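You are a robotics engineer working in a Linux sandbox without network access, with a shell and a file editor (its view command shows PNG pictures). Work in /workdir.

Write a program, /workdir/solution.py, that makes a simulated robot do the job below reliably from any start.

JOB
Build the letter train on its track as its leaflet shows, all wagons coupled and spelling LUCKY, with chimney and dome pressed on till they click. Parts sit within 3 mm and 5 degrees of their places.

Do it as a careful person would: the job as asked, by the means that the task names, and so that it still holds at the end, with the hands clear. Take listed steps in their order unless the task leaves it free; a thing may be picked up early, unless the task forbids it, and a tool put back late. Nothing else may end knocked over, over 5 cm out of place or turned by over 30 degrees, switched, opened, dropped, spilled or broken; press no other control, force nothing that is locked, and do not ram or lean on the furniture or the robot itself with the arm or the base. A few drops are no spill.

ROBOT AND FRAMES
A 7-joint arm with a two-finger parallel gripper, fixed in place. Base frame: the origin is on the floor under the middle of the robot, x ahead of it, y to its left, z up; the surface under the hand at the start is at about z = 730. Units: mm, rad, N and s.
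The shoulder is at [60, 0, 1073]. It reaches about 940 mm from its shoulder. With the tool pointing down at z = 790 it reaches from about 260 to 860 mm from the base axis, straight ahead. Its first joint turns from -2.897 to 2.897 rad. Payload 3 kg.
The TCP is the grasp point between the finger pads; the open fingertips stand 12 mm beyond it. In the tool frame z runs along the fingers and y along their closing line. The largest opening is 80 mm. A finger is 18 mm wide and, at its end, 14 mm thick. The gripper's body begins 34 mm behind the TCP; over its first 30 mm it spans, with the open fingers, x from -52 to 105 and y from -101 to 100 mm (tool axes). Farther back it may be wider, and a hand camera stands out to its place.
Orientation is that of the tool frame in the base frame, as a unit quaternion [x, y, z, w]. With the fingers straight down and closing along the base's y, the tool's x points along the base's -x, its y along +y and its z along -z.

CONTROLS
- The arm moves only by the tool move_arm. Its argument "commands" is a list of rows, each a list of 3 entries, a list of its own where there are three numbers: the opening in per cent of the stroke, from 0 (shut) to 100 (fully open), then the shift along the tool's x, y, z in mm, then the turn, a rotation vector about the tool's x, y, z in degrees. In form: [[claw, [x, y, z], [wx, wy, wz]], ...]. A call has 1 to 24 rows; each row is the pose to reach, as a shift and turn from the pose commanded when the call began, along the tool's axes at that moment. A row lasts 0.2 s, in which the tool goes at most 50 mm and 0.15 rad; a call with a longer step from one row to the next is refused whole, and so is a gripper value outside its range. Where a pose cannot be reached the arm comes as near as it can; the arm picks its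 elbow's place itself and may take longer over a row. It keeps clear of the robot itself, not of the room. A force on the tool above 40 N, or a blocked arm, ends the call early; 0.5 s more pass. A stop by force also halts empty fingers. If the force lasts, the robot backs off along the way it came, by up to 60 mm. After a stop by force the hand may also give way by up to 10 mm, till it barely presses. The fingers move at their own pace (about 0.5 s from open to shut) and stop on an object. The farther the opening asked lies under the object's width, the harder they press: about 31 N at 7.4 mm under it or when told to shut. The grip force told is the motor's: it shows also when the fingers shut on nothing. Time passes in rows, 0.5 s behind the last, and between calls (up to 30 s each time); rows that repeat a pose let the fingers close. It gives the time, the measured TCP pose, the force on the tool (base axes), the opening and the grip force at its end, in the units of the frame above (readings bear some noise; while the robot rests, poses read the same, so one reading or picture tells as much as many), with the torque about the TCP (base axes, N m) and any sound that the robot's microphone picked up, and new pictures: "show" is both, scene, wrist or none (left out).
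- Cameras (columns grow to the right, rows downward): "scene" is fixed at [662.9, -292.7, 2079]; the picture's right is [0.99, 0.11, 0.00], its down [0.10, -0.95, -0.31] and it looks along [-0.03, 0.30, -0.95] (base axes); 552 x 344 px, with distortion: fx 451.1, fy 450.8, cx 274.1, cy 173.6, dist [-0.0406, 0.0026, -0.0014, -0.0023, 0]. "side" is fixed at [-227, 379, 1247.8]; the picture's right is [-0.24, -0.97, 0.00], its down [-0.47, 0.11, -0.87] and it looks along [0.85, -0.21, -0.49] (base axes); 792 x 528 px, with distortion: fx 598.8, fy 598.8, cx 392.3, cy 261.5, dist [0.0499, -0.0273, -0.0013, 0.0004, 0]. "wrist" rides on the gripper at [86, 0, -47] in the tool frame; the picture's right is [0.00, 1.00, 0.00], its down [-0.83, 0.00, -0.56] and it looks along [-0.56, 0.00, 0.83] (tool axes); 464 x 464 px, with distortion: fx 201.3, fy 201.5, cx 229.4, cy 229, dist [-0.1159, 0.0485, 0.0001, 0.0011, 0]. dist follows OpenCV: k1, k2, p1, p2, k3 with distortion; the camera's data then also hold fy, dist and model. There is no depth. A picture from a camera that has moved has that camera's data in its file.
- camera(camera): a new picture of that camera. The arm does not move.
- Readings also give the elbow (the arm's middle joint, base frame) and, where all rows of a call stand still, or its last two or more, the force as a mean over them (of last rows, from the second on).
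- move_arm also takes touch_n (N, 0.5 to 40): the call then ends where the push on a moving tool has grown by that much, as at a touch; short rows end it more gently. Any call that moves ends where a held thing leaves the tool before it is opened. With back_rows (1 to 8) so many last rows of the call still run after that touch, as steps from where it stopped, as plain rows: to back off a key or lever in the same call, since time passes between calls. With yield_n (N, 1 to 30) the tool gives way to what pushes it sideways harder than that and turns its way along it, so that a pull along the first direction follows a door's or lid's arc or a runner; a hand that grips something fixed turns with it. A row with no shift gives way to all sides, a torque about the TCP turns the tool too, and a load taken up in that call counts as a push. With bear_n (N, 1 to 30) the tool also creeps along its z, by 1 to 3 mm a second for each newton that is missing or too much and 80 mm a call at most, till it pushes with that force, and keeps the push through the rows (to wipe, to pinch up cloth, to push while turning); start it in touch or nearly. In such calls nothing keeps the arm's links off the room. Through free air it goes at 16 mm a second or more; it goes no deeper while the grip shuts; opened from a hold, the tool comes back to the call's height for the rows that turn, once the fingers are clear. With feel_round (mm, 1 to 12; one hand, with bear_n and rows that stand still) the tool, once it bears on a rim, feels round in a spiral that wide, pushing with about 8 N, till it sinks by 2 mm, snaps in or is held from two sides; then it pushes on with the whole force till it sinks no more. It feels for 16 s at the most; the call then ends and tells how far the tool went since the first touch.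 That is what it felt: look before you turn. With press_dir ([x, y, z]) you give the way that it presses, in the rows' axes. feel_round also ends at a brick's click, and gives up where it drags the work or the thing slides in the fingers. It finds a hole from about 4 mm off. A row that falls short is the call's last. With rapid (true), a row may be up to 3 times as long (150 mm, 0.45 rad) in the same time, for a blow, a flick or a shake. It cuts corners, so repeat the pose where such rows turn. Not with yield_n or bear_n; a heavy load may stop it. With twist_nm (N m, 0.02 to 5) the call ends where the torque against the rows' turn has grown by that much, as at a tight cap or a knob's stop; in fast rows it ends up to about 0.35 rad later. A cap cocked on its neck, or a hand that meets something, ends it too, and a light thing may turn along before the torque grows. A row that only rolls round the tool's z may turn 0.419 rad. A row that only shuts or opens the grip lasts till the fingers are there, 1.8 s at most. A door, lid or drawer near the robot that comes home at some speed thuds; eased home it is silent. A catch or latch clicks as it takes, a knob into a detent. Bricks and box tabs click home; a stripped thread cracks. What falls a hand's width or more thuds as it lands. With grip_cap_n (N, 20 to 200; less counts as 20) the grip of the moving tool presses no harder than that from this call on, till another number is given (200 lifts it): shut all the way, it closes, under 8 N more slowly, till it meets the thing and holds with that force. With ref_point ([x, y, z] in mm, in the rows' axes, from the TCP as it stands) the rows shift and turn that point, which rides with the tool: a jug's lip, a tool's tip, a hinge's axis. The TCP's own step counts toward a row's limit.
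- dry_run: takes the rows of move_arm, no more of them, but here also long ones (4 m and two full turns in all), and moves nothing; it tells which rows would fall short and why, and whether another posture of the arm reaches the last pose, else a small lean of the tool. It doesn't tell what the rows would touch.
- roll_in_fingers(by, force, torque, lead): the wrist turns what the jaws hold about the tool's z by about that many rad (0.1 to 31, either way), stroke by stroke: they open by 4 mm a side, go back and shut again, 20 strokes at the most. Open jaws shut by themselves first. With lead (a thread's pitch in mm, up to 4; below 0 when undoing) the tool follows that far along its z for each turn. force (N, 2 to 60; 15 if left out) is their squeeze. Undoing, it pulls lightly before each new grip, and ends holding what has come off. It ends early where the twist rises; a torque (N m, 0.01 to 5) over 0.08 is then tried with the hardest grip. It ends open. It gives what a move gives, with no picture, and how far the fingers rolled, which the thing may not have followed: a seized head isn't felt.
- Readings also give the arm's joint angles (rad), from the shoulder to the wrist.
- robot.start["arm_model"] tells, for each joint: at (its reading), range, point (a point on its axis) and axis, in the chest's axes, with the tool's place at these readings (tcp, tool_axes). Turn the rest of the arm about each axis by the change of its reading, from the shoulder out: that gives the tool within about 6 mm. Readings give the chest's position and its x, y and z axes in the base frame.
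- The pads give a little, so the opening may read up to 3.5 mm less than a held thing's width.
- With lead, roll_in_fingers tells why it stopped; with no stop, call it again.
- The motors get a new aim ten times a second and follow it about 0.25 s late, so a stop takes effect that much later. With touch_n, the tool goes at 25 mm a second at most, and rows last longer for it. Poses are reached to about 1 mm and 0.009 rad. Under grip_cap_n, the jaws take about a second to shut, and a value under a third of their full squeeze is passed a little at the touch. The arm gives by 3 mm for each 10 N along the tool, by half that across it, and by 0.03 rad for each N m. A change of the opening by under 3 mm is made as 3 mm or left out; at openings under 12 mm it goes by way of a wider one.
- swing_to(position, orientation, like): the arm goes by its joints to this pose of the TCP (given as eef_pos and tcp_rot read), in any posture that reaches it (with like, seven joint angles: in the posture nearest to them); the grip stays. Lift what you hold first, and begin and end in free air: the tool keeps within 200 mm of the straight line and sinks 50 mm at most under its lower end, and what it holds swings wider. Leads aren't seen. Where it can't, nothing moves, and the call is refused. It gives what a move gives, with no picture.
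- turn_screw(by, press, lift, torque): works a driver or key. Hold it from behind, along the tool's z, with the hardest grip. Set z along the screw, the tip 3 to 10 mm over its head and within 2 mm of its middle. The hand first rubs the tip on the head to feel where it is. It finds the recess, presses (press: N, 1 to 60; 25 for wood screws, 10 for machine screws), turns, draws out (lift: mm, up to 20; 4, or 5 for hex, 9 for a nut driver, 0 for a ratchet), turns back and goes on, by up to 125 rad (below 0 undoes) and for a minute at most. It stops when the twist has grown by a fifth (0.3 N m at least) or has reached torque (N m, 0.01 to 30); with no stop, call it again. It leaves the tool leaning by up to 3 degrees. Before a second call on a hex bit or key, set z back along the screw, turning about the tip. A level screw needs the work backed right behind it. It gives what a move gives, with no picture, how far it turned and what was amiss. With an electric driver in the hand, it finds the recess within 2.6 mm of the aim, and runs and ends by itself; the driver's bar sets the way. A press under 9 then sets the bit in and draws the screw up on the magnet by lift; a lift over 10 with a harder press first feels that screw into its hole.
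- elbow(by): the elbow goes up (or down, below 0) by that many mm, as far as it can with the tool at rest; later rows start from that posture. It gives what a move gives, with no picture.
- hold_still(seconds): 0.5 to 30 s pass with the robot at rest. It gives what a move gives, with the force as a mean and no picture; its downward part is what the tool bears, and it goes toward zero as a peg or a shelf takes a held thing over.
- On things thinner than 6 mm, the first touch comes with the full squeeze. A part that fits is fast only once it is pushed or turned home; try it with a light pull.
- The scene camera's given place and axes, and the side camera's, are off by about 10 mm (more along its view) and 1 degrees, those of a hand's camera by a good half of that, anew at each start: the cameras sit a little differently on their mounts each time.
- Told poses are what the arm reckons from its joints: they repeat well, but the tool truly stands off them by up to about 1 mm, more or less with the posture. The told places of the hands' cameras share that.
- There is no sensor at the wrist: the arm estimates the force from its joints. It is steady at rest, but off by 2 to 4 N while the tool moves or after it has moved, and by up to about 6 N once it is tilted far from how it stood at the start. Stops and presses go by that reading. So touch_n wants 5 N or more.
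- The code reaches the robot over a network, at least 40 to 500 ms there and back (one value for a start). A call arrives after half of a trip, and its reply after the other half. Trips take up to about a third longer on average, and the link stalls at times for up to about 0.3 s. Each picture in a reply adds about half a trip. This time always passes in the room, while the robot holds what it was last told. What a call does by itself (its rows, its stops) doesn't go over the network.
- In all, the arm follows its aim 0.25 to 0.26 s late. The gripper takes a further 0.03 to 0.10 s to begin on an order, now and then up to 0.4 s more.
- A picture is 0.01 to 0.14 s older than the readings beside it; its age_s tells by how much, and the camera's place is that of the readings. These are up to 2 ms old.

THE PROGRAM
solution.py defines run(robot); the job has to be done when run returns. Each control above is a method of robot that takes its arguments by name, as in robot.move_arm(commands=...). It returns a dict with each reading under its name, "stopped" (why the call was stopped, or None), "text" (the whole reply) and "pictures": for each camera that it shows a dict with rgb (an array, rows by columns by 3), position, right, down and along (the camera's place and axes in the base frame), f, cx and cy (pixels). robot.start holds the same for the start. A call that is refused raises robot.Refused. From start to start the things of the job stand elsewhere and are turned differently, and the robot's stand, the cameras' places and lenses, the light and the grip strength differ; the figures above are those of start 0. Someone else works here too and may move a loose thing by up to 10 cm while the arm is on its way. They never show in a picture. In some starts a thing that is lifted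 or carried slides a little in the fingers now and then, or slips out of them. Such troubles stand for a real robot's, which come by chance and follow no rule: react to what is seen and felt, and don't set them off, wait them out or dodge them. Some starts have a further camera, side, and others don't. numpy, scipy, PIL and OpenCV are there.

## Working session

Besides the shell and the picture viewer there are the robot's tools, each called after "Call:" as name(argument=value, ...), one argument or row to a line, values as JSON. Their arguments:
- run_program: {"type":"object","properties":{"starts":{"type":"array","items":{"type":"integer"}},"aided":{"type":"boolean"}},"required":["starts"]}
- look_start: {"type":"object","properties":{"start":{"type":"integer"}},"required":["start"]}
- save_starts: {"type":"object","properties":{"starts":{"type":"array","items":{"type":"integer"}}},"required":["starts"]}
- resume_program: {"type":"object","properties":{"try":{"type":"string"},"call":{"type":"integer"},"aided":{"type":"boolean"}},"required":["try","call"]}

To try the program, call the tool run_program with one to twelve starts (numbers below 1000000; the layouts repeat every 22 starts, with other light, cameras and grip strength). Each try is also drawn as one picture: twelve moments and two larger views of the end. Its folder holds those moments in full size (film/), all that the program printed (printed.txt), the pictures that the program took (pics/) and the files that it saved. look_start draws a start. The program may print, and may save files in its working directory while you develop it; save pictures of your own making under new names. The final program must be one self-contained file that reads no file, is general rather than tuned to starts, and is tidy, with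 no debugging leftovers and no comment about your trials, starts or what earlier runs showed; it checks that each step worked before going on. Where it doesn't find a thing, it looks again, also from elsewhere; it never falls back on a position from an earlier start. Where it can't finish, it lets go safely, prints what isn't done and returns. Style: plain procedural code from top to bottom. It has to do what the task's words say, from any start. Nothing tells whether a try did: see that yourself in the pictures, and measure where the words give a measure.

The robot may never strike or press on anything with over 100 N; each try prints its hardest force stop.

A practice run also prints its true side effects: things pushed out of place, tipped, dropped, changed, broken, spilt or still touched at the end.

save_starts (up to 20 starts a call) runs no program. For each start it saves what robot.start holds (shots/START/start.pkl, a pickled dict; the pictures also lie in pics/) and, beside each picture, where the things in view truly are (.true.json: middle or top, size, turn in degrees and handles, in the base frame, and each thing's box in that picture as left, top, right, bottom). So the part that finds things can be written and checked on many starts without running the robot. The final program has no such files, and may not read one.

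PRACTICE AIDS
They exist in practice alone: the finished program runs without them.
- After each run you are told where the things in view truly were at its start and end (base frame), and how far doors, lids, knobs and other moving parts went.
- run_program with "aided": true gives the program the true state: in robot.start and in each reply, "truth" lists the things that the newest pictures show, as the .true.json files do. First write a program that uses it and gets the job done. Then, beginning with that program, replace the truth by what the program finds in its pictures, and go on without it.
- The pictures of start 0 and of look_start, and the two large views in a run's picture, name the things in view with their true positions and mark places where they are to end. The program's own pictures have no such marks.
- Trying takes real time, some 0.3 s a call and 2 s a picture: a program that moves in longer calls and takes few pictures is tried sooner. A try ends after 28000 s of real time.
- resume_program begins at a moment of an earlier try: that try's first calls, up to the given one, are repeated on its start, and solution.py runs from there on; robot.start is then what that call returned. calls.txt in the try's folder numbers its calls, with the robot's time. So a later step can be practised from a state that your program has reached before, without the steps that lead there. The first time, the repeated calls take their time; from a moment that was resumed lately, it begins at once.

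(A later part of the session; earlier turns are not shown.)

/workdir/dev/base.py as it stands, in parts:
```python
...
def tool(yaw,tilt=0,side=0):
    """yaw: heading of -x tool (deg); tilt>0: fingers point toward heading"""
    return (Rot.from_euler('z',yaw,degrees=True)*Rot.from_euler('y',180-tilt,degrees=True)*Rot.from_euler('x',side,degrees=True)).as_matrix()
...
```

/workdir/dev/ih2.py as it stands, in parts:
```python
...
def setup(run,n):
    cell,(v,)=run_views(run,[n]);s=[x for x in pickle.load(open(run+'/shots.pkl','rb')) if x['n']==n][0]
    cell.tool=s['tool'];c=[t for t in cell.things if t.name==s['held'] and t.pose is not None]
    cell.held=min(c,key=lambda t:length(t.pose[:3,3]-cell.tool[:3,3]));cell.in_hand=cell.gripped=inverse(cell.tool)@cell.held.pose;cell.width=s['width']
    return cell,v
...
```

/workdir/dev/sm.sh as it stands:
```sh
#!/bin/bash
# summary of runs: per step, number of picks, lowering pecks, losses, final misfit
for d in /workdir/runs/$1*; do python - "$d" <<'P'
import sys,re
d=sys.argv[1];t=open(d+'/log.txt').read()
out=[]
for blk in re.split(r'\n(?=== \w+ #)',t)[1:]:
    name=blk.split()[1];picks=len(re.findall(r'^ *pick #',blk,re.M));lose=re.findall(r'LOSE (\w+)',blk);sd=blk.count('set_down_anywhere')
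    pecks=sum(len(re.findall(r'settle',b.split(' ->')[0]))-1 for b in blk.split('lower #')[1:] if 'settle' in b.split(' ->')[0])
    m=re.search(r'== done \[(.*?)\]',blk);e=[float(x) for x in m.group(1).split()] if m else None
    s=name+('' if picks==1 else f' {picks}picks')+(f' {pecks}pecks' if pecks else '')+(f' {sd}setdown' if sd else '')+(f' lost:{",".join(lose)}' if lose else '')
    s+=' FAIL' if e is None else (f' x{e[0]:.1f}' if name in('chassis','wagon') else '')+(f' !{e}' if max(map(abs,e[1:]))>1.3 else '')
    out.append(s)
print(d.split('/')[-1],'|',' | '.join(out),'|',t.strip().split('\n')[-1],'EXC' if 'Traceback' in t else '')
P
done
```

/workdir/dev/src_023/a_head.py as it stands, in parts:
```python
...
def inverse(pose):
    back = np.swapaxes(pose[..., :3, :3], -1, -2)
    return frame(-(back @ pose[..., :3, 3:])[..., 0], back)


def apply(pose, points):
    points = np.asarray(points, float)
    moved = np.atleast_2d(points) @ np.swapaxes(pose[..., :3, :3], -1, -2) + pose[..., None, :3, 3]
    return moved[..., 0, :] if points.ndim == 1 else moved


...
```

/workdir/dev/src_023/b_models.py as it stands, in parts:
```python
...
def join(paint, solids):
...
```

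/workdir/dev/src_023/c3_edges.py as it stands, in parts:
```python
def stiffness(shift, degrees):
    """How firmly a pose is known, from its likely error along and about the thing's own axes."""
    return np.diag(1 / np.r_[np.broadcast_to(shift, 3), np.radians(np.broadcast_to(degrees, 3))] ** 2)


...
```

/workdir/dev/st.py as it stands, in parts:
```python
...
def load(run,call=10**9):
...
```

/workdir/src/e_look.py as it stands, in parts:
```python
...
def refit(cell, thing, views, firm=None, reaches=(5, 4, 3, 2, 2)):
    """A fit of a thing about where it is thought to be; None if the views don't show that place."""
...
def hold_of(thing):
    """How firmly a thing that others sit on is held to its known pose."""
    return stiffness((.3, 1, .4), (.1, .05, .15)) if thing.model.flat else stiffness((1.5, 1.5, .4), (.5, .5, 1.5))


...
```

Call:
run_program(
  starts=[129,144,146,148,150,152,155,157,160,162],
  aided=true,
)

```text
start 129: the program ran to its end; ended at 2029 s after 969 calls; force stops 0; side effects: none; picture: runs/027_start129/film.png
truly, at the start (base frame, mm): display track middle [530.0, 363.0, 753.0], turned -46.0 degrees; engine chassis middle [109.0, 405.0, 761.0], turned 161.0 degrees; engine boiler middle [226.0, 488.0, 765.0], turned -53.0 degrees; engine cab middle [288.0, 407.0, 768.0], turned -53.0 degrees; cab roof middle [410.0, 288.0, 743.0], turned -116.0 degrees; train wagon middle [370.0, 167.0, 752.0], turned 51.0 degrees; red letter middle [599.0, 118.0, 768.0], turned -46.0 degrees; train wagon middle [481.0, 109.0, 761.0], turned 44.0 degrees; orange letter middle [780.0, -33.0, 761.0], turned 39.0 degrees; train wagon middle [532.0, 55.0, 761.0], turned 44.0 degrees; yellow letter middle [816.0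, 49.0, 738.0], turned -58.0 degrees; train wagon middle [587.0, 13.0, 761.0], turned -145.0 degrees; green letter middle [502.0, 219.0, 768.0], turned -46.0 degrees; train wagon middle [638.0, -111.0, 752.0], turned -143.0 degrees; purple letter middle [550.0, 169.0, 768.0], turned -46.0 degrees; engine chimney middle [234.0, 389.0, 756.0], turned 103.0 degrees
truly, at the end (base frame, mm): display track middle [530.0, 363.0, 753.0], turned -46.0 degrees; engine chassis middle [409.0, 489.0, 762.0], turned -46.0 degrees; engine boiler middle [390.0, 510.0, 794.0], turned -47.0 degrees; engine cab middle [426.0, 471.0, 797.0], turned -46.0 degrees; cab roof middle [426.0, 471.0, 830.0], turned -46.0 degrees; train wagon middle [677.0, 211.0, 762.0], turned -46.0 degrees; red letter middle [472.0, 423.0, 797.0], turned -46.0 degrees; train wagon middle [471.0, 424.0, 762.0], turned -47.0 degrees; orange letter middle [523.0, 369.0, 797.0], turned 134.0 degrees; train wagon middle [573.0, 317.0, 762.0], turned -45.0 degrees; yellow letter middle [574.0, 316.0, 797.0], turned -45.0 degrees; train wagon middle [522.0, 370.0, 762.0], turned -46.0 degrees; green letter middle [626.0, 263.0, 797.0], turned -45.0 degrees; train wagon middle [625.0, 264.0, 762.0], turned -45.0 degrees; purple letter middle [678.0, 209.0, 797.0], turned 134.0 degrees; engine chimney middle [379.0, 522.0, 829.0], turned 100.0 degrees
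The train is built.

start 144: the program ran to its end; ended at 2890 s after 1519 calls; force stops 0; side effects: none; picture: runs/027_start144/film.png
truly, at the start (base frame, mm): display track middle [582.0, 386.0, 753.0], turned -43.0 degrees; engine chassis middle [211.0, 332.0, 752.0], turned -55.0 degrees; engine boiler middle [289.0, 482.0, 765.0], turned -45.0 degrees; engine cab middle [361.0, 410.0, 768.0], turned -45.0 degrees; cab roof middle [509.0, 306.0, 740.0], turned 155.0 degrees; train wagon middle [439.0, 179.0, 753.0], turned 96.0 degrees; red letter middle [658.0, 113.0, 768.0], turned -45.0 degrees; train wagon middle [540.0, 102.0, 761.0], turned 45.0 degrees; orange letter middle [841.0, -3.0, 761.0], turned -143.0 degrees; train wagon middle [604.0, 12.0, 761.0], turned -172.0 degrees; yellow letter middle [807.0, 78.0, 761.0], turned 79.0 degrees; train wagon middle [796.0, -84.0, 744.0], turned -155.0 degrees; green letter middle [559.0, 212.0, 768.0], turned -45.0 degrees; train wagon middle [699.0, -57.0, 761.0], turned 45.0 degrees; purple letter middle [677.0, 202.0, 748.0], turned -53.0 degrees; engine chimney middle [270.0, 445.0, 756.0], turned 46.0 degrees
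truly, at the end (base frame, mm): display track middle [586.0, 390.0, 753.0], turned -42.0 degrees; engine chassis middle [458.0, 508.0, 762.0], turned -42.0 degrees; engine boiler middle [437.0, 527.0, 794.0], turned -42.0 degrees; engine cab middle [476.0, 492.0, 797.0], turned 138.0 degrees; cab roof middle [475.0, 492.0, 830.0], turned 138.0 degrees; train wagon middle [687.0, 298.0, 762.0], turned -43.0 degrees; red letter middle [524.0, 447.0, 797.0], turned -44.0 degrees; train wagon middle [633.0, 348.0, 762.0], turned -43.0 degrees; orange letter middle [579.0, 397.0, 797.0], turned 139.0 degrees; train wagon middle [578.0, 398.0, 762.0], turned -41.0 degrees; yellow letter middle [635.0, 347.0, 797.0], turned -42.0 degrees; train wagon middle [743.0, 248.0, 762.0], turned -42.0 degrees; green letter middle [688.0, 297.0, 797.0], turned -43.0 degrees; train wagon middle [523.0, 448.0, 762.0], turned -44.0 degrees; purple letter middle [744.0, 247.0, 797.0], turned -42.0 degrees; engine chimney middle [425.0, 538.0, 829.0], turned 153.0 degrees
The train is built.

start 146: the program ran to its end; ended at 1548 s after 659 calls; force stops 0; side effects: none; picture: runs/027_start146/film.png
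truly, at the start (base frame, mm): display track middle [618.0, 410.0, 753.0], turned -44.0 degrees; engine chassis middle [270.0, 379.0, 761.0], turned -166.0 degrees; engine boiler middle [318.0, 505.0, 765.0], turned -39.0 degrees; engine cab middle [397.0, 442.0, 768.0], turned -39.0 degrees; cab roof middle [468.0, 386.0, 749.0], turned -39.0 degrees; train wagon middle [497.0, 183.0, 761.0], turned -89.0 degrees; red letter middle [698.0, 150.0, 768.0], turned -45.0 degrees; train wagon middle [580.0, 139.0, 761.0], turned 45.0 degrees; orange letter middle [917.0, 51.0, 761.0], turned -19.0 degrees; train wagon middle [633.0, 86.0, 761.0], turned 45.0 degrees; yellow letter middle [815.0, 149.0, 761.0], turned 159.0 degrees; train wagon middle [861.0, 2.0, 745.0], turned -39.0 degrees; green letter middle [600.0, 249.0, 768.0], turned -45.0 degrees; train wagon middle [662.0, -28.0, 752.0], turned 128.0 degrees; purple letter middle [649.0, 200.0, 768.0], turned -45.0 degrees; engine chimney middle [336.0, 275.0, 739.0], turned -159.0 degrees
truly, at the end (base frame, mm): display track middle [618.0, 410.0, 753.0], turned -44.0 degrees; engine chassis middle [492.0, 531.0, 762.0], turned -44.0 degrees; engine boiler middle [472.0, 550.0, 794.0], turned -44.0 degrees; engine cab middle [510.0, 514.0, 797.0], turned -44.0 degrees; cab roof middle [510.0, 514.0, 830.0], turned -43.0 degrees; train wagon middle [663.0, 366.0, 762.0], turned -43.0 degrees; red letter middle [557.0, 468.0, 797.0], turned -44.0 degrees; train wagon middle [609.0, 417.0, 762.0], turned -44.0 degrees; orange letter middle [611.0, 416.0, 797.0], turned 136.0 degrees; train wagon middle [556.0, 469.0, 762.0], turned -44.0 degrees; yellow letter middle [664.0, 365.0, 797.0], turned -43.0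 degrees; train wagon middle [772.0, 264.0, 762.0], turned -43.0 degrees; green letter middle [718.0, 314.0, 797.0], turned -43.0 degrees; train wagon middle [717.0, 315.0, 762.0], turned -44.0 degrees; purple letter middle [773.0, 263.0, 797.0], turned -44.0 degrees; engine chimney middle [460.0, 562.0, 829.0], turned -34.0 degrees
The train is built.

start 148: the program ran to its end; ended at 1786 s after 780 calls; force stops 0; side effects: none; picture: runs/027_start148/film.png
truly, at the start (base frame, mm): display track middle [628.0, 575.0, 753.0], turned -42.0 degrees; engine chassis middle [272.0, 494.0, 752.0], turned -38.0 degrees; engine boiler middle [359.0, 623.0, 765.0], turned -45.0 degrees; engine cab middle [431.0, 552.0, 768.0], turned -45.0 degrees; cab roof middle [539.0, 430.0, 744.0], turned 148.0 degrees; train wagon middle [534.0, 299.0, 761.0], turned -157.0 degrees; red letter middle [802.0, 326.0, 738.0], turned -39.0 degrees; train wagon middle [611.0, 243.0, 761.0], turned 45.0 degrees; orange letter middle [867.0, 89.0, 761.0], turned -89.0 degrees; train wagon middle [664.0, 190.0, 761.0], turned 45.0 degrees; yellow letter middle [895.0, 202.0, 761.0], turned -56.0 degrees; train wagon middle [717.0, 137.0, 761.0], turned 45.0 degrees; green letter middle [629.0, 354.0, 768.0], turned -45.0 degrees; train wagon middle [742.0, 19.0, 752.0], turned -99.0 degrees; purple letter middle [679.0, 304.0, 768.0], turned -45.0 degrees; engine chimney middle [435.0, 429.0, 756.0], turned 81.0 degrees
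truly, at the end (base frame, mm): display track middle [601.0, 545.0, 753.0], turned -42.0 degrees; engine chassis middle [473.0, 662.0, 762.0], turned -43.0 degrees; engine boiler middle [452.0, 681.0, 794.0], turned -43.0 degrees; engine cab middle [491.0, 646.0, 797.0], turned -43.0 degrees; cab roof middle [491.0, 646.0, 830.0], turned -43.0 degrees; train wagon middle [703.0, 453.0, 762.0], turned -43.0 degrees; red letter middle [540.0, 601.0, 797.0], turned -42.0 degrees; train wagon middle [539.0, 602.0, 762.0], turned -43.0 degrees; orange letter middle [595.0, 552.0, 797.0], turned -42.0 degrees; train wagon middle [594.0, 552.0, 762.0], turned -42.0 degrees; yellow letter middle [650.0, 502.0, 797.0], turned -43.0 degrees; train wagon middle [648.0, 503.0, 762.0], turned -43.0 degrees; green letter middle [704.0, 452.0, 797.0], turned -43.0 degrees; train wagon middle [758.0, 403.0, 762.0], turned -42.0 degrees; purple letter middle [759.0, 402.0, 797.0], turned 138.0 degrees; engine chimney middle [440.0, 693.0, 829.0], turned -161.0 degrees
The train is built.

start 150: the program ran to its end; ended at 1594 s after 764 calls; force stops 0; side effects: none; picture: runs/027_start150/film.png
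truly, at the start (base frame, mm): display track middle [651.0, 443.0, 753.0], turned -46.0 degrees; engine chassis middle [301.0, 429.0, 761.0], turned 66.0 degrees; engine boiler middle [302.0, 670.0, 746.0], turned -158.0 degrees; engine cab middle [431.0, 481.0, 768.0], turned -45.0 degrees; cab roof middle [580.0, 373.0, 740.0], turned 32.0 degrees; train wagon middle [555.0, 252.0, 761.0], turned -90.0 degrees; red letter middle [804.0, 209.0, 753.0], turned -37.0 degrees; train wagon middle [595.0, 161.0, 761.0], turned -141.0 degrees; orange letter middle [940.0, 100.0, 761.0], turned -50.0 degrees; train wagon middle [664.0, 119.0, 761.0], turned 45.0 degrees; yellow letter middle [879.0, 140.0, 761.0], turned -88.0 degrees; train wagon middle [717.0, 66.0, 761.0], turned 45.0 degrees; green letter middle [629.0, 283.0, 768.0], turned -45.0 degrees; train wagon middle [811.0, -17.0, 753.0], turned -84.0 degrees; purple letter middle [679.0, 233.0, 768.0], turned -45.0 degrees; engine chimney middle [314.0, 549.0, 756.0], turned 130.0 degrees
truly, at the end (base frame, mm): display track middle [651.0, 443.0, 753.0], turned -46.0 degrees; engine chassis middle [530.0, 568.0, 762.0], turned -46.0 degrees; engine boiler middle [511.0, 589.0, 794.0], turned -46.0 degrees; engine cab middle [547.0, 551.0, 797.0], turned -46.0 degrees; cab roof middle [547.0, 552.0, 830.0], turned -46.0 degrees; train wagon middle [747.0, 344.0, 762.0], turned -46.0 degrees; red letter middle [593.0, 504.0, 797.0], turned -47.0 degrees; train wagon middle [643.0, 452.0, 762.0], turned -46.0 degrees; orange letter middle [644.0, 451.0, 797.0], turned -46.0 degrees; train wagon middle [592.0, 505.0, 762.0], turned -46.0 degrees; yellow letter middle [696.0, 397.0, 797.0], turned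 -46.0 degrees; train wagon middle [695.0, 398.0, 762.0], turned -45.0 degrees; green letter middle [749.0, 343.0, 797.0], turned -46.0 degrees; train wagon middle [798.0, 292.0, 762.0], turned -46.0 degrees; purple letter middle [799.0, 291.0, 797.0], turned 135.0 degrees; engine chimney middle [499.0, 601.0, 829.0], turned 132.0 degrees
The train is built.

start 152: the program ran to its end; ended at 1506 s after 763 calls; force stops 0; side effects: none; picture: runs/027_start152/film.png
truly, at the start (base frame, mm): display track middle [624.0, 337.0, 753.0], turned -46.0 degrees; engine chassis middle [127.0, 405.0, 752.0], turned 140.0 degrees; engine boiler middle [268.0, 482.0, 765.0], turned -42.0 degrees; engine cab middle [344.0, 414.0, 768.0], turned -42.0 degrees; cab roof middle [457.0, 247.0, 740.0], turned 54.0 degrees; train wagon middle [436.0, 116.0, 752.0], turned 155.0 degrees; red letter middle [658.0, 113.0, 768.0], turned -45.0 degrees; train wagon middle [540.0, 102.0, 761.0], turned 45.0 degrees; orange letter middle [711.0, -116.0, 761.0], turned 44.0 degrees; train wagon middle [596.0, 20.0, 761.0], turned -105.0 degrees; yellow letter middle [707.0, 64.0, 768.0], turned -45.0 degrees; train wagon middle [830.0, 58.0, 744.0], turned -92.0 degrees; green letter middle [559.0, 212.0, 768.0], turned -45.0 degrees; train wagon middle [680.0, -53.0, 761.0], turned -161.0 degrees; purple letter middle [650.0, 223.0, 750.0], turned 135.0 degrees; engine chimney middle [293.0, 379.0, 756.0], turned 25.0 degrees
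truly, at the end (base frame, mm): display track middle [624.0, 337.0, 753.0], turned -46.0 degrees; engine chassis middle [505.0, 463.0, 762.0], turned -46.0 degrees; engine boiler middle [485.0, 484.0, 794.0], turned -46.0 degrees; engine cab middle [522.0, 446.0, 797.0], turned -47.0 degrees; cab roof middle [522.0, 446.0, 830.0], turned -47.0 degrees; train wagon middle [718.0, 239.0, 762.0], turned -46.0 degrees; red letter middle [567.0, 398.0, 797.0], turned -46.0 degrees; train wagon middle [617.0, 346.0, 762.0], turned -47.0 degrees; orange letter middle [618.0, 344.0, 797.0], turned 133.0 degrees; train wagon middle [566.0, 399.0, 762.0], turned -46.0 degrees; yellow letter middle [668.0, 291.0, 797.0], turned -47.0 degrees; train wagon middle [770.0, 184.0, 762.0], turned -47.0 degrees; green letter middle [720.0, 238.0, 797.0], turned -46.0 degrees; train wagon middle [667.0, 292.0, 762.0], turned -47.0 degrees; purple letter middle [771.0, 183.0, 797.0], turned 134.0 degrees; engine chimney middle [474.0, 496.0, 829.0], turned 93.0 degrees
The train is built.

start 155: the program ran to its end; ended at 1453 s after 654 calls; force stops 0; side effects: none; picture: runs/027_start155/film.png
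truly, at the start (base frame, mm): display track middle [640.0, 464.0, 753.0], turned -44.0 degrees; engine chassis middle [308.0, 418.0, 758.0], turned 90.0 degrees; engine boiler middle [367.0, 560.0, 765.0], turned -45.0 degrees; engine cab middle [438.0, 488.0, 768.0], turned -45.0 degrees; cab roof middle [530.0, 349.0, 744.0], turned -16.0 degrees; train wagon middle [536.0, 221.0, 761.0], turned 93.0 degrees; red letter middle [728.0, 184.0, 768.0], turned -45.0 degrees; train wagon middle [611.0, 172.0, 761.0], turned 45.0 degrees; orange letter middle [855.0, 188.0, 761.0], turned 150.0 degrees; train wagon middle [664.0, 119.0, 761.0], turned 45.0 degrees; yellow letter middle [918.0, 43.0, 761.0], turned -177.0 degrees; train wagon middle [784.0, 123.0, 761.0], turned -131.0 degrees; green letter middle [629.0, 283.0, 768.0], turned -45.0 degrees; train wagon middle [759.0, -72.0, 748.0], turned -93.0 degrees; purple letter middle [679.0, 233.0, 768.0], turned -45.0 degrees; engine chimney middle [276.0, 608.0, 739.0], turned -172.0 degrees
truly, at the end (base frame, mm): display track middle [640.0, 464.0, 753.0], turned -44.0 degrees; engine chassis middle [514.0, 586.0, 762.0], turned -45.0 degrees; engine boiler middle [494.0, 605.0, 794.0], turned -45.0 degrees; engine cab middle [531.0, 568.0, 797.0], turned 135.0 degrees; cab roof middle [531.0, 568.0, 830.0], turned 135.0 degrees; train wagon middle [632.0, 472.0, 762.0], turned -45.0 degrees; red letter middle [579.0, 522.0, 797.0], turned -43.0 degrees; train wagon middle [578.0, 523.0, 762.0], turned -43.0 degrees; orange letter middle [633.0, 471.0, 797.0], turned 135.0 degrees; train wagon middle [685.0, 420.0, 762.0], turned -44.0 degrees; yellow letter middle [686.0, 420.0, 797.0], turned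 -45.0 degrees; train wagon middle [792.0, 317.0, 762.0], turned -43.0 degrees; green letter middle [739.0, 368.0, 797.0], turned -44.0 degrees; train wagon middle [738.0, 369.0, 762.0], turned -44.0 degrees; purple letter middle [793.0, 316.0, 797.0], turned 137.0 degrees; engine chimney middle [482.0, 617.0, 829.0], turned 42.0 degrees
The train is built.

start 157: the program ran to its end; ended at 1770 s after 781 calls; force stops 0; side effects: none; picture: runs/027_start157/film.png
truly, at the start (base frame, mm): display track middle [336.0, 676.0, 753.0], turned 0.0 degrees; engine chassis middle [4.0, 425.0, 761.0], turned -151.0 degrees; engine boiler middle [-39.0, 531.0, 765.0], turned 4.0 degrees; engine cab middle [62.0, 539.0, 768.0], turned 4.0 degrees; cab roof middle [152.0, 546.0, 749.0], turned 4.0 degrees; train wagon middle [289.0, 447.0, 752.0], turned 98.0 degrees; red letter middle [485.0, 545.0, 768.0], turned 0.0 degrees; train wagon middle [410.0, 454.0, 761.0], turned 90.0 degrees; orange letter middle [721.0, 606.0, 761.0], turned 133.0 degrees; train wagon middle [492.0, 400.0, 754.0], turned -85.0 degrees; yellow letter middle [555.0, 545.0, 768.0], turned 0.0 degrees; train wagon middle [653.0, 603.0, 754.0], turned 103.0 degrees; green letter middle [345.0, 545.0, 768.0], turned 0.0 degrees; train wagon middle [667.0, 426.0, 761.0], turned 28.0 degrees; purple letter middle [415.0, 545.0, 768.0], turned 0.0 degrees; engine chimney middle [112.0, 419.0, 756.0], turned 126.0 degrees
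truly, at the end (base frame, mm): display track middle [335.0, 675.0, 753.0], turned 0.0 degrees; engine chassis middle [161.0, 675.0, 762.0], turned 0.0 degrees; engine boiler middle [133.0, 676.0, 794.0], turned 0.0 degrees; engine cab middle [185.0, 675.0, 797.0], turned 0.0 degrees; cab roof middle [185.0, 676.0, 830.0], turned 180.0 degrees; train wagon middle [471.0, 675.0, 762.0], turned 0.0 degrees; red letter middle [251.0, 676.0, 797.0], turned 0.0 degrees; train wagon middle [324.0, 675.0, 762.0], turned 0.0 degrees; orange letter middle [325.0, 676.0, 797.0], turned -180.0 degrees; train wagon middle [397.0, 676.0, 762.0], turned 0.0 degrees; yellow letter middle [398.0, 676.0, 797.0], turned 0.0 degrees; train wagon middle [544.0, 675.0, 762.0], turned 1.0 degrees; green letter middle [472.0, 676.0, 797.0], turned 0.0 degrees; train wagon middle [250.0, 676.0, 762.0], turned 0.0 degrees; purple letter middle [546.0, 676.0, 797.0], turned -179.0 degrees; engine chimney middle [116.0, 676.0, 829.0], turned 146.0 degrees
The train is built.

start 160: the program ran to its end; ended at 1700 s after 767 calls; force stops 0; side effects: none; picture: runs/027_start160/film.png
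truly, at the start (base frame, mm): display track middle [598.0, 538.0, 753.0], turned -44.0 degrees; engine chassis middle [242.0, 545.0, 761.0], turned 165.0 degrees; engine boiler middle [315.0, 590.0, 765.0], turned -40.0 degrees; engine cab middle [393.0, 526.0, 768.0], turned -40.0 degrees; cab roof middle [497.0, 375.0, 742.0], turned 165.0 degrees; train wagon middle [472.0, 220.0, 753.0], turned -95.0 degrees; red letter middle [693.0, 219.0, 768.0], turned -45.0 degrees; train wagon middle [575.0, 208.0, 761.0], turned 45.0 degrees; orange letter middle [865.0, 181.0, 761.0], turned -56.0 degrees; train wagon middle [628.0, 155.0, 761.0], turned 45.0 degrees; yellow letter middle [742.0, 170.0, 768.0], turned -45.0 degrees; train wagon middle [681.0, 102.0, 761.0], turned 45.0 degrees; green letter middle [594.0, 318.0, 768.0], turned -45.0 degrees; train wagon middle [791.0, 32.0, 752.0], turned -112.0 degrees; purple letter middle [727.0, 297.0, 738.0], turned 155.0 degrees; engine chimney middle [361.0, 385.0, 756.0], turned -158.0 degrees
truly, at the end (base frame, mm): display track middle [598.0, 538.0, 753.0], turned -44.0 degrees; engine chassis middle [473.0, 658.0, 762.0], turned -44.0 degrees; engine boiler middle [453.0, 678.0, 794.0], turned -44.0 degrees; engine cab middle [491.0, 641.0, 797.0], turned -44.0 degrees; cab roof middle [491.0, 642.0, 830.0], turned -44.0 degrees; train wagon middle [697.0, 443.0, 762.0], turned -44.0 degrees; red letter middle [538.0, 595.0, 797.0], turned -44.0 degrees; train wagon middle [537.0, 597.0, 762.0], turned -44.0 degrees; orange letter middle [591.0, 545.0, 797.0], turned -44.0 degrees; train wagon middle [590.0, 546.0, 762.0], turned -44.0 degrees; yellow letter middle [645.0, 494.0, 797.0], turned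 -44.0 degrees; train wagon middle [643.0, 495.0, 762.0], turned -44.0 degrees; green letter middle [698.0, 443.0, 797.0], turned -44.0 degrees; train wagon middle [751.0, 393.0, 762.0], turned -44.0 degrees; purple letter middle [752.0, 392.0, 797.0], turned 135.0 degrees; engine chimney middle [441.0, 689.0, 829.0], turned -168.0 degrees
The train is built.

start 162: the program ran to its end; ended at 1978 s after 911 calls; force stops 0; side effects: none; picture: runs/027_start162/film.png
truly, at the start (base frame, mm): display track middle [427.0, 741.0, 753.0], turned -176.0 degrees; engine chassis middle [-28.0, 474.0, 761.0], turned -96.0 degrees; engine boiler middle [-71.0, 588.0, 765.0], turned -4.0 degrees; engine cab middle [30.0, 580.0, 768.0], turned -4.0 degrees; cab roof middle [120.0, 574.0, 749.0], turned -4.0 degrees; train wagon middle [272.0, 469.0, 752.0], turned -88.0 degrees; red letter middle [464.0, 563.0, 768.0], turned 1.0 degrees; train wagon middle [391.0, 471.0, 761.0], turned 91.0 degrees; orange letter middle [696.0, 439.0, 761.0], turned -151.0 degrees; train wagon middle [472.0, 495.0, 761.0], turned 79.0 degrees; yellow letter middle [534.0, 564.0, 768.0], turned 1.0 degrees; train wagon middle [566.0, 465.0, 761.0], turned 25.0 degrees; green letter middle [371.0, 639.0, 761.0], turned 12.0 degrees; train wagon middle [701.0, 522.0, 744.0], turned 133.0 degrees; purple letter middle [394.0, 562.0, 768.0], turned 1.0 degrees; engine chimney middle [136.0, 458.0, 756.0], turned 120.0 degrees
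truly, at the end (base frame, mm): display track middle [427.0, 740.0, 753.0], turned -176.0 degrees; engine chassis middle [599.0, 751.0, 762.0], turned -176.0 degrees; engine boiler middle [627.0, 753.0, 794.0], turned -176.0 degrees; engine cab middle [575.0, 749.0, 797.0], turned -176.0 degrees; cab roof middle [574.0, 749.0, 830.0], turned 4.0 degrees; train wagon middle [289.0, 731.0, 762.0], turned -177.0 degrees; red letter middle [510.0, 745.0, 797.0], turned -178.0 degrees; train wagon middle [439.0, 741.0, 762.0], turned -176.0 degrees; orange letter middle [437.0, 741.0, 797.0], turned -176.0 degrees; train wagon middle [511.0, 745.0, 762.0], turned -178.0 degrees; yellow letter middle [363.0, 736.0, 797.0], turned -176.0 degrees; train wagon middle [364.0, 736.0, 762.0], turned -176.0 degrees; green letter middle [288.0, 731.0, 797.0], turned -177.0 degrees; train wagon middle [216.0, 727.0, 762.0], turned -177.0 degrees; purple letter middle [215.0, 727.0, 797.0], turned -177.0 degrees; engine chimney middle [644.0, 754.0, 829.0], turned -30.0 degrees
The train is built.
```

```bash
cd /workdir && cp solution.py dev/sol_027.py && cat > dev/tr.sh <<'E'
#!/bin/bash
# worst true offset per run (aided runs only)
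for d in /workdir/runs/$1*; do grep -a '^TRUE' $d/log.txt | python -c "
import sys,re,numpy as np
t=sys.stdin.read();P=re.findall(r'(\w+) \[([^\]]*)\] t(\d+)',t)
E=[(np.linalg.norm(np.array(b.split(),float)[:2]),a,b) for a,b,c in P];print('$d'.split('/')[-1],len(P),max(E)[1:],round(max(E)[0],1),'tilt',max(int(c) for a,b,c in P))"; done
E
chmod +x dev/tr.sh; dev/tr.sh 027; dev/sm.sh 027 | sed 's/ x-\?[0-9.]*//g; s/| [A-Za-z]* |/|/g; s/| [A-Za-z]* |/|/g; s/| [A-Za-z]* |/|/g;s/| [A-Za-z]* |/|/g' | cut -c1-420
```

```text
027_start129 15 ('Y', ' 1.3  0.2 -0.3') 1.3 tilt 0
027_start144 15 ('C', '0.9 1.3 0. ') 1.6 tilt 0
027_start146 15 ('Y', '1.3 0.5 0. ') 1.4 tilt 0
027_start148 15 ('C', ' 0.9  1.2 -0.4') 1.5 tilt 0
027_start150 15 ('K', '1.7 0.9 0.3') 1.9 tilt 0
027_start152 15 ('roof', '0.4 2.1 0.4') 2.1 tilt 0
027_start155 15 ('chassis', '-1.6 -0.   0.2') 1.6 tilt 0
027_start157 15 ('wagon', '-2.   0.  -0.1') 2.0 tilt 0
027_start160 15 ('Y', '-0.1  1.5 -0.5') 1.5 tilt 0
027_start162 15 ('roof', '2.4 0.5 0.5') 2.5 tilt 0
027_start129 | chassis lost:chassis | wagon 2picks 1pecks lost:wagon | boiler 4picks 3pecks | dome 2picks | C 3picks 1pecks | Y 7pecks FAIL | END t2028 real 2466 cpu 346 rss 360 
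027_start144 | wagon 2picks 7pecks FAIL | wagon 5pecks | wagon 1pecks | wagon 2picks 8pecks FAIL | wagon 2picks 6pecks | boiler 3picks 10pecks FAIL | wagon 5pecks | boiler 1pecks | cab 2picks 3pecks | dome 2picks 1pecks 1setdown | END t2889 real 3513 cpu 419 rss 356 
027_start146 | Y | END t1547 real 1877 cpu 226 rss 360 
027_start148 | Y | END t1784 real 2076 cpu 239 rss 364 
027_start150 | boiler 2picks | dome 3picks | L 1pecks | Y 2pecks | END t1593 real 2074 cpu 258 rss 361 
027_start152 | chimney 1pecks | dome 3picks | Y 2picks | END t1505 real 1978 cpu 262 rss 367 
027_start155 | Y | END t1452 real 1872 cpu 221 rss 356 
027_start157 | wagon 1pecks | wagon 2picks 1pecks | U lost:U | END t1769 real 2155 cpu 283 rss 361 
027_start160 | wagon 2picks 1setdown lost:wagon | wagon 2picks | U 2picks lost:U | Y 2picks | END t1699 real 1981 cpu 235 rss 365 
027_start162 | wagon 2picks | wagon 2picks | boiler 1pecks | dome 2picks | Y 4picks | END t1978 real 2398 cpu 362 rss 361 
```

```bash
cd /workdir && grep -a '^mount' runs/027_start144/log.txt | cut -c1-330; awk '/^== chassis/,/^review/' runs/027_start144/log.txt | grep -av 'travel\|plan \|pick #\|let_go\|drawn' | cut -c1-130 | sed 's/stopped in row.*/STOP/' | sed -n '8,75p'
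```

```text
mount [-0.14 -4.68  8.2 ] [ 0.4 -0.2  0.4] white [-0.01 -0.03] [('track', '[-12.61  -3.94  -0.08] [ 0.  -0.  -0.2]'), ('engine board', '[-204.84 -185.09   -0.95] [ 0.1 -0.  -2.7]'), ('letter board', '[ 224.93 -204.99   -0.55] [ 0.1 -0.  -2.7]'), ('leaflet', '[ 46.16 107.63   1.5 ] [-0.  -0.1 -9.1]')]
   -> True width 45.0 for 45.4
    refit chassis pic20x1 m684 p0.92 s0.95 e0.82 [-0.21 -0.05  0.09] [-0.1  0.1 -0. ]
  in hand True [0.15 0.   0.13] [0.1 0.1 0. ]
  place track [-181.    0.   18.] up[-0. -0.  1.] lean 15 q[ 0.97  0.75 -0.01  1.78 -0.4   0.69 -1.12]
  lower #51
      refit chassis pic21x1 m583 p0.93 s0.72 e0.82 [-0.01  0.2   0.02] [ 0.   0.  -0.1]
    in hand True [-0.16  0.18 -0.11] [-0.1 -0.  -0.1]
      refit chassis pic22x1 m544 p0.92 s0.67 e0.79 [ 0.05  0.16 -0.01] [ 0.   0.1 -0.1]
    in hand True [-0.07 -0.03 -0.05] [0. 0. 0.]
    refit track pic22x1 m1503 p0.60 s0.25 e1.09 [-0.21  0.06  0.26] [-0.  0.  0.]
    settle 2 [-0.03 -0.2   0.57] 0.27
    #58 t151 move_arm z773.6 F[-0.8 -1.8  0.6] w45.0 STOP
   -> True [ 0.08  0.33 -0.24] [-0.1 -0.3  0.5]
  examine chassis #60
    refit chassis pic25x3 m698 p0.86 s0.97 e0.80 [0.24 0.11 0.04] [-0.2  0.2  0. ]
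   -> True [455.  504.8 761.7] up [ 0. -0.  1.] [0.24 0.11 0.04] [-0.2  0.2  0. ]
  refit track pic25x3 m3019 p0.79 s0.44 e1.00 [ 0.25 -0.01 -0.09] [-0.  0. -0.]
== done [ 0.05  0.43 -0.19] [-0.2 -0.1  0.5]
true track est [-0.1  1.1] | 0.4(0.1)
== wagon #69 t171 real 471
  examine wagon #69
    refit wagon pic28x3 m542 p0.96 s1.08 e0.78 [ 0.09 -0.09  0.05] [0.  0.2 0. ]
   -> True [796.4 -83.7 743.8] up [-0.  0.  1.] [ 0.09 -0.09  0.05] [0.  0.2 0. ]
    refit wagon pic29x1 m447 p0.93 s0.92 e0.74 [-0.54 -0.28 -0.29] [-0.4  0.2  0.1]
    settle 1 [0.08 0.38 0.08] 0.28
    #80 t200 move_arm z745.6 F[-0.7 -1.6  0.1] w54.0  
   -> True width 45.6 for 45.4
    refit wagon pic30x1 m236 p0.97 s0.54 e0.59 [ 0.06 -0.35 -0.04] [0.5 0.  0.2]
  in hand True [-0.07 -0.49 -0.04] [-0.5  0.   0.2]
  place track [-84.   0.  18.] up[ 0. -0.  1.] lean 0 q[ 0.77  0.74  0.    1.83  0.    0.57 -1.63]
  lower #83
      refit wagon pic31x1 m173 p0.61 s0.39 e0.66 [ 0.28  0.36 -0.09] [ 0.6 -0.6 -0.2]
    in hand True [-0.05  0.67 -0.05] [-0.1 -0.6 -0.4]
      refit wagon pic32x1 m173 p0.76 s0.42 e0.59 [ 0.23  0.22 -0.03] [ 0.6 -0.4 -0.1]
    in hand True [-0.64 -0.13  0.4 ] [ 0.1 -0.1  0.1]
    refit track pic32x1 m1355 p0.42 s0.43 e1.06 [-0.11 -0.23 -0.09] [ 0.   0.  -0.1]
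    refit chassis pic32x1 m19 p0.00 s0.00 e0.64 [-0.19 -0.3  -0.07] [-0.1  0.3 -0.1]
    settle 5 [-1.03 -0.35  0.03] 0.07
    #94 t225 move_arm z764.6 F[-1.  -2.2  2.8] w45.6  
   -> True [0.23 0.07 0.83] [ 0.3  0.  -0.1]
  examine wagon #96
    refit wagon pic35x3 m182 p0.74 s1.01 e0.27 [ 0.04  0.85 -0.09] [ 2.4 -0.4  0.2]
   -> True [522.1 446.2 761.8] up [-0. -0.  1.] [ 0.09  2.3  -0.91] [-0.4 -0.1 -0.4]
  refit track pic35x3 m1977 p0.69 s0.50 e0.36 [-0.26  1.75  0.12] [-0.  -0.   0.5]
    refit wagon pic36x1 m447 p0.83 s0.82 e0.93 [ 0.2   0.19 -0.14] [ 0.  -0.   0.1]
    settle 1 [ 0.07  0.23 -0.19] 0.29
    #110 t260 move_arm z772.7 F[ 0.  -2.8  0.2] w54.0  
   -> True width 45.0 for 45.2
    refit wagon pic37x1 m317 p0.81 s0.66 e0.81 [0.13 0.69 0.25] [ 0.2 -0.3 -0.1]
  in hand True [-0.   -0.62  0.25] [ 0.2  0.3 -0.1]
  place track [-84.  -0.  18.] up[ 0. -0.  1.] lean 0 q[0.77 0.72 0.   1.83 0.   0.58 1.51]
  lower #113
      refit wagon pic38x1 m351 p0.81 s0.68 e0.89 [-0.09  0.25 -0.09] [-0.  -0.3 -0.1]
    in hand True [-0.21  0.36 -0.34] [-0.2 -0.  -0. ]
      refit wagon pic39x1 m346 p0.82 s0.66 e0.88 [-0.25  0.47 -0.31] [ 0.1 -0.2 -0.1]
    in hand True [-0.1  -0.17 -0.22] [ 0.1 -0.1  0.1]
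    refit track pic39x1 m969 p0.62 s0.30 e0.28 [-0.    1.48  0.18] [ 0.  -0.  -0.2]
    refit chassis pic39x1 m168 p0.73 s0.68 e0.22 [ 0.26  0.7  -0.2 ] [ 0.1 -0.3 -0.1]
    settle 3 [-0.15  0.02  0.09] 0.39
    #121 t278 move_arm z777.8 F[-0.6 -1.5  2.2] w45.0 STOP
      refit wagon pic40x1 m325 p0.83 s0.66 e0.82 [-0.27  0.64 -0.22] [-0.   0.1  0. ]
    in hand True [ 0.1  -0.22  0.09] [-0.1 -0.3  0.1]
    refit track pic40x1 m903 p0.58 s0.30 e0.27 [-0.    1.44  0.33] [ 0.  -0.  -0.1]
    refit chassis pic40x1 m88 p0.68 s0.64 e0.09 [-0.71  0.18  0.02] [-0.1 -0.4 -0. ]
    settle 3 [-0.11  0.11  0.78] 0.18
    #127 t287 move_arm z777.8 F[-0.6 -1.3  1.2] w45.0 STOP
      refit wagon pic41x1 m341 p0.82 s0.65 e0.88 [-0.25  0.52 -0.18] [-0.   0.3 -0.2]
    in hand True [0.1  0.12 0.04] [-0.  -0.2 -0.2]
```

```bash
cd /workdir/dev && cat > ft.py <<'E'
from ih2 import *
for run in sys.argv[1:]:
  run=glob.glob('/workdir/runs/'+run)[0];S=[s for s in pickle.load(open(run+'/shots.pkl','rb')) if s['held']];out=[];es=[]
  for s in S:
    cell,v=setup(run,s['n']);tr=cell.things[0]
    if abs(apply(inverse(tr.pose),cell.tool[:3,3])[1])>15: continue
    a=refit(cell,tr,[v],hold_of(tr));es.append(a.edges)
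    if a.edges<.65:
        b=refit(cell,tr,[v],stiffness((.5,5,.3),(.06,.06,2)),(14,10,8,6,4,3,2,2));c=inverse(tr.pose)@cell.tool
        out.append(f"{s['n']} {s['held']} e{a.edges:.2f}>{b.edges:.2f} dy{(apply(inverse(tr.pose)@b.pose,c[:3,3]*(1,0,0)))[1]:.1f}")
  print(run.split('/')[-1],len(es),np.percentile(es,(10,50)),'; '.join(out[:14]))
E
python ft.py 027_start144 027_start129 027_start150 027_start162 027_start157 026_start143 026_start129 026_start135
```

```text
027_start144 107 [0.12 0.87] 37 wagon e0.24>0.79 dy3.3; 38 wagon e0.21>0.86 dy3.2; 39 wagon e0.28>0.83 dy3.3; 40 wagon e0.27>0.82 dy3.2; 41 wagon e0.29>0.84 dy3.3; 42 wagon e0.26>0.83 dy3.2; 43 wagon e0.29>0.84 dy3.2; 44 wagon e0.28>0.83 dy3.3; 45 wagon e0.19>0.83 dy3.3; 46 wagon e0.18>0.79 dy3.4; 47 wagon e0.17>0.84 dy3.4; 116 wagon e0.06>0.88 dy4.6; 117 wagon e0.05>0.93 dy4.6; 118 wagon e0.04>0.88 dy4.5
027_start129 49 [0.81 0.91] 
027_start150 32 [0.85 0.96] 
027_start162 33 [0.73 0.93] 
027_start157 36 [0.8  0.95] 
026_start143 20 [0.66 0.94] 29 chassis e0.61>0.64 dy-0.0; 137 chimney e0.57>0.60 dy0.3
026_start129 173 [0.46 0.69] 170 cab e0.54>0.55 dy-2.0; 171 cab e0.55>0.53 dy-2.3; 172 cab e0.54>0.54 dy-2.1; 173 cab e0.57>0.56 dy-2.3; 174 cab e0.54>0.54 dy-2.3; 175 cab e0.56>0.55 dy-2.1; 176 cab e0.54>0.53 dy-2.2; 194 cab e0.09>0.64 dy-2.9; 208 cab e0.65>0.75 dy-2.6; 213 cab e0.52>0.71 dy-2.5; 219 cab e0.64>0.78 dy-2.6; 222 cab e0.28>0.79 dy-2.7; 223 cab e0.58>0.70 dy-2.5; 229 cab e0.33>0.78 dy-2.6
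026_start135 25 [0.75 0.88] 
```

```bash
cd /workdir && awk '/^== Y/,/^review/' runs/027_start129/log.txt | grep -av 'travel\|plan \|pick #\|let_go\|drawn\|refit Y' | cut -c1-110 | sed 's/stopped in row.*/STOP/' | sed -n '3,36p'; echo; awk '/^== boiler/,/^review/' runs/027_start144/log.txt | grep -av 'travel\|plan \|pick #\|let_go\|drawn\|refit boiler\|in hand\|settle' | cut -c1-110 | sed 's/stopped in row.*/STOP/' | sed -n '3,26p'
```

```text
   -> True [550.5 168.4 769. ] up [ 0. -0.  1.] [-0.01  0.01  0.02] [ -0.2  -0.1 180. ]
    settle 1 [-0.03 -0.13  0.01] 0.08
    #794 t1655 move_arm z770.2 F[1.5 0.2 1.3] w22.4  
   -> True width 14.0 for 13.7
  in hand True [ 0.07 -0.09  0.17] [-0.2  0.9 -0.1]
  place wagon [-0.  0. 28.] up[-0. -0.  1.] lean 0 q[ 0.33  0.7  -0.    1.8  -0.01  0.65 -2.01]
  lower #797
    in hand True [-2.42 -0.39  1.7 ] [ 0.6 -2.6 -0.3]
    in hand True [-0.03  0.03 -0.09] [-0.  0.  0.]
    refit wagon pic234x1 m356 p0.89 s0.62 e0.78 [ 0.07  0.04 -0.1 ] [0.1 0.1 0.2]
    settle 5 [-0.18  0.17 -0.64] 0.26
    #808 t1683 move_arm z808.8 F[ 1.4 -1.2  3.1] w14.0 STOP
    in hand True [0.14 0.27 0.25] [0.1 0.1 0. ]
    refit wagon pic235x1 m338 p0.87 s0.58 e0.77 [-0.19  0.15  0.01] [ 0.1 -0.2 -0.1]
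    settle 1 [-0.16 -0.03  0.11] 0.21
    #812 t1689 move_arm z808.9 F[ 0.5 -0.8  2.8] w14.0 STOP
    in hand True [-0.07 -0.38 -0.12] [ 0.1  0.1 -0.1]
    refit wagon pic236x1 m344 p0.87 s0.60 e0.77 [-0.03  0.05  0.05] [ 0.1  0.2 -0.1]
    settle 4 [-0.17 -0.11  0.32] 0.48
    #819 t1700 move_arm z808.6 F[ 0.3 -0.2  2. ] w14.0 STOP
    in hand True [-0.21  0.1  -0.38] [-0.1 -0.4  0.1]
    refit wagon pic237x1 m338 p0.88 s0.58 e0.77 [ 0.28  0.   -0.07] [ 0.1 -0.1 -0.1]
    settle 4 [0.11 0.27 0.04] 0.59
    #826 t1711 move_arm z808.8 F[ 0.5 -1.1  1.6] w14.0 STOP
    in hand True [ 0.47 -0.26  0.86] [0.2 0.2 0.1]
    refit wagon pic238x1 m350 p0.87 s0.62 e0.77 [-0.23 -0.18 -0.06] [-0.1  0.2  0. ]
    settle 4 [ 0.29  0.01 -0.06] 0.28
    #833 t1722 move_arm z808.7 F[0.  0.9 2.4] w14.0 STOP
    in hand True [-0.2   0.23 -0.39] [-0.2 -0.  -0.1]
    refit wagon pic239x1 m332 p0.89 s0.59 e0.74 [-0.13  0.19  0.19] [-0.1  0.1 -0.1]
    settle 5 [ 0.54 -0.02  0.28] 0.27
    #841 t1735 move_arm z809.3 F[-0.3 -0.1  2.1] w14.0 STOP
    in hand True [ 0.   -0.29  0.02] [0.1 0.  0.1]
    refit wagon pic240x1 m344 p0.88 s0.60 e0.76 [0.17 0.04 0.04] [-0.1 -0.1 -0. ]

   -> True [289.1 482.4 764.8] up [-0. -0.  1.] [-0.17  0.1   0.02] [ 0.1 -0.  -0.1]
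    #672 t1304 move_arm z771.8 F[-1.5 -1.4  1.8] w72.0  
   -> True width 62.4 for 62.6
  place chassis [-20.  -0.  28.] up[ 0. -0.  1.] lean 0 q[ 0.95  0.68 -0.    1.82 -0.    0.64  0.12]
  lower #675
    refit chassis pic190x1 m196 p0.67 s0.98 e0.20 [-0.68 -0.31  0.1 ] [0.2 0.7 0.7]
    #681 t1319 move_arm z814.8 F[-1.2 -3.2  6.4] w62.4  
    #682 t1321 move_arm z814.7 F[-2.1 -4.3  8.7] w62.4  
    #683 t1322 move_arm z814.8 F[-1.8 -3.3  2.7] w62.4 STOP
    refit chassis pic191x1 m174 p0.65 s0.93 e0.19 [0.16 0.19 0.3 ] [ 0.8 -0.2  0.6]
    #688 t1330 move_arm z814.8 F[ 0.2 -1.   2.2] w62.4 STOP
    refit chassis pic192x1 m163 p0.62 s0.93 e0.20 [ 0.17 -0.14  0.35] [0.4 0.1 0.5]
    #692 t1335 move_arm z814.7 F[ 0.2 -1.7  2.2] w62.4 STOP
    refit chassis pic193x1 m169 p0.64 s0.91 e0.20 [0.3  0.15 0.27] [ 0.6 -0.4  0.6]
    #697 t1343 move_arm z814.8 F[-3.7 -1.7  6.6] w62.4  
    #698 t1345 move_arm z814.8 F[-0.1 -0.8  7.4] w62.4  
    #699 t1346 move_arm z814.8 F[-1.9 -3.   9.7] w62.4  
    #700 t1348 move_arm z814.8 F[ 0.5 -1.7  2.3] w62.4 STOP
    refit chassis pic194x1 m187 p0.64 s0.92 e0.23 [-0.08  0.11  0.46] [ 0.8 -0.1  0.6]
    #704 t1354 move_arm z814.5 F[-0.9 -2.1  6.1] w62.4  
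    #705 t1356 move_arm z814.4 F[-1.2 -1.8  7.4] w62.4  
    #706 t1357 move_arm z814.5 F[-3.2 -0.1  8.5] w62.4  
    #707 t1358 move_arm z814.6 F[-1.1  0.3  1.6] w62.4 STOP
    refit chassis pic195x1 m128 p0.59 s0.89 e0.18 [ 0.03 -0.15  0.29] [ 0.4 -0.4  0.5]
```

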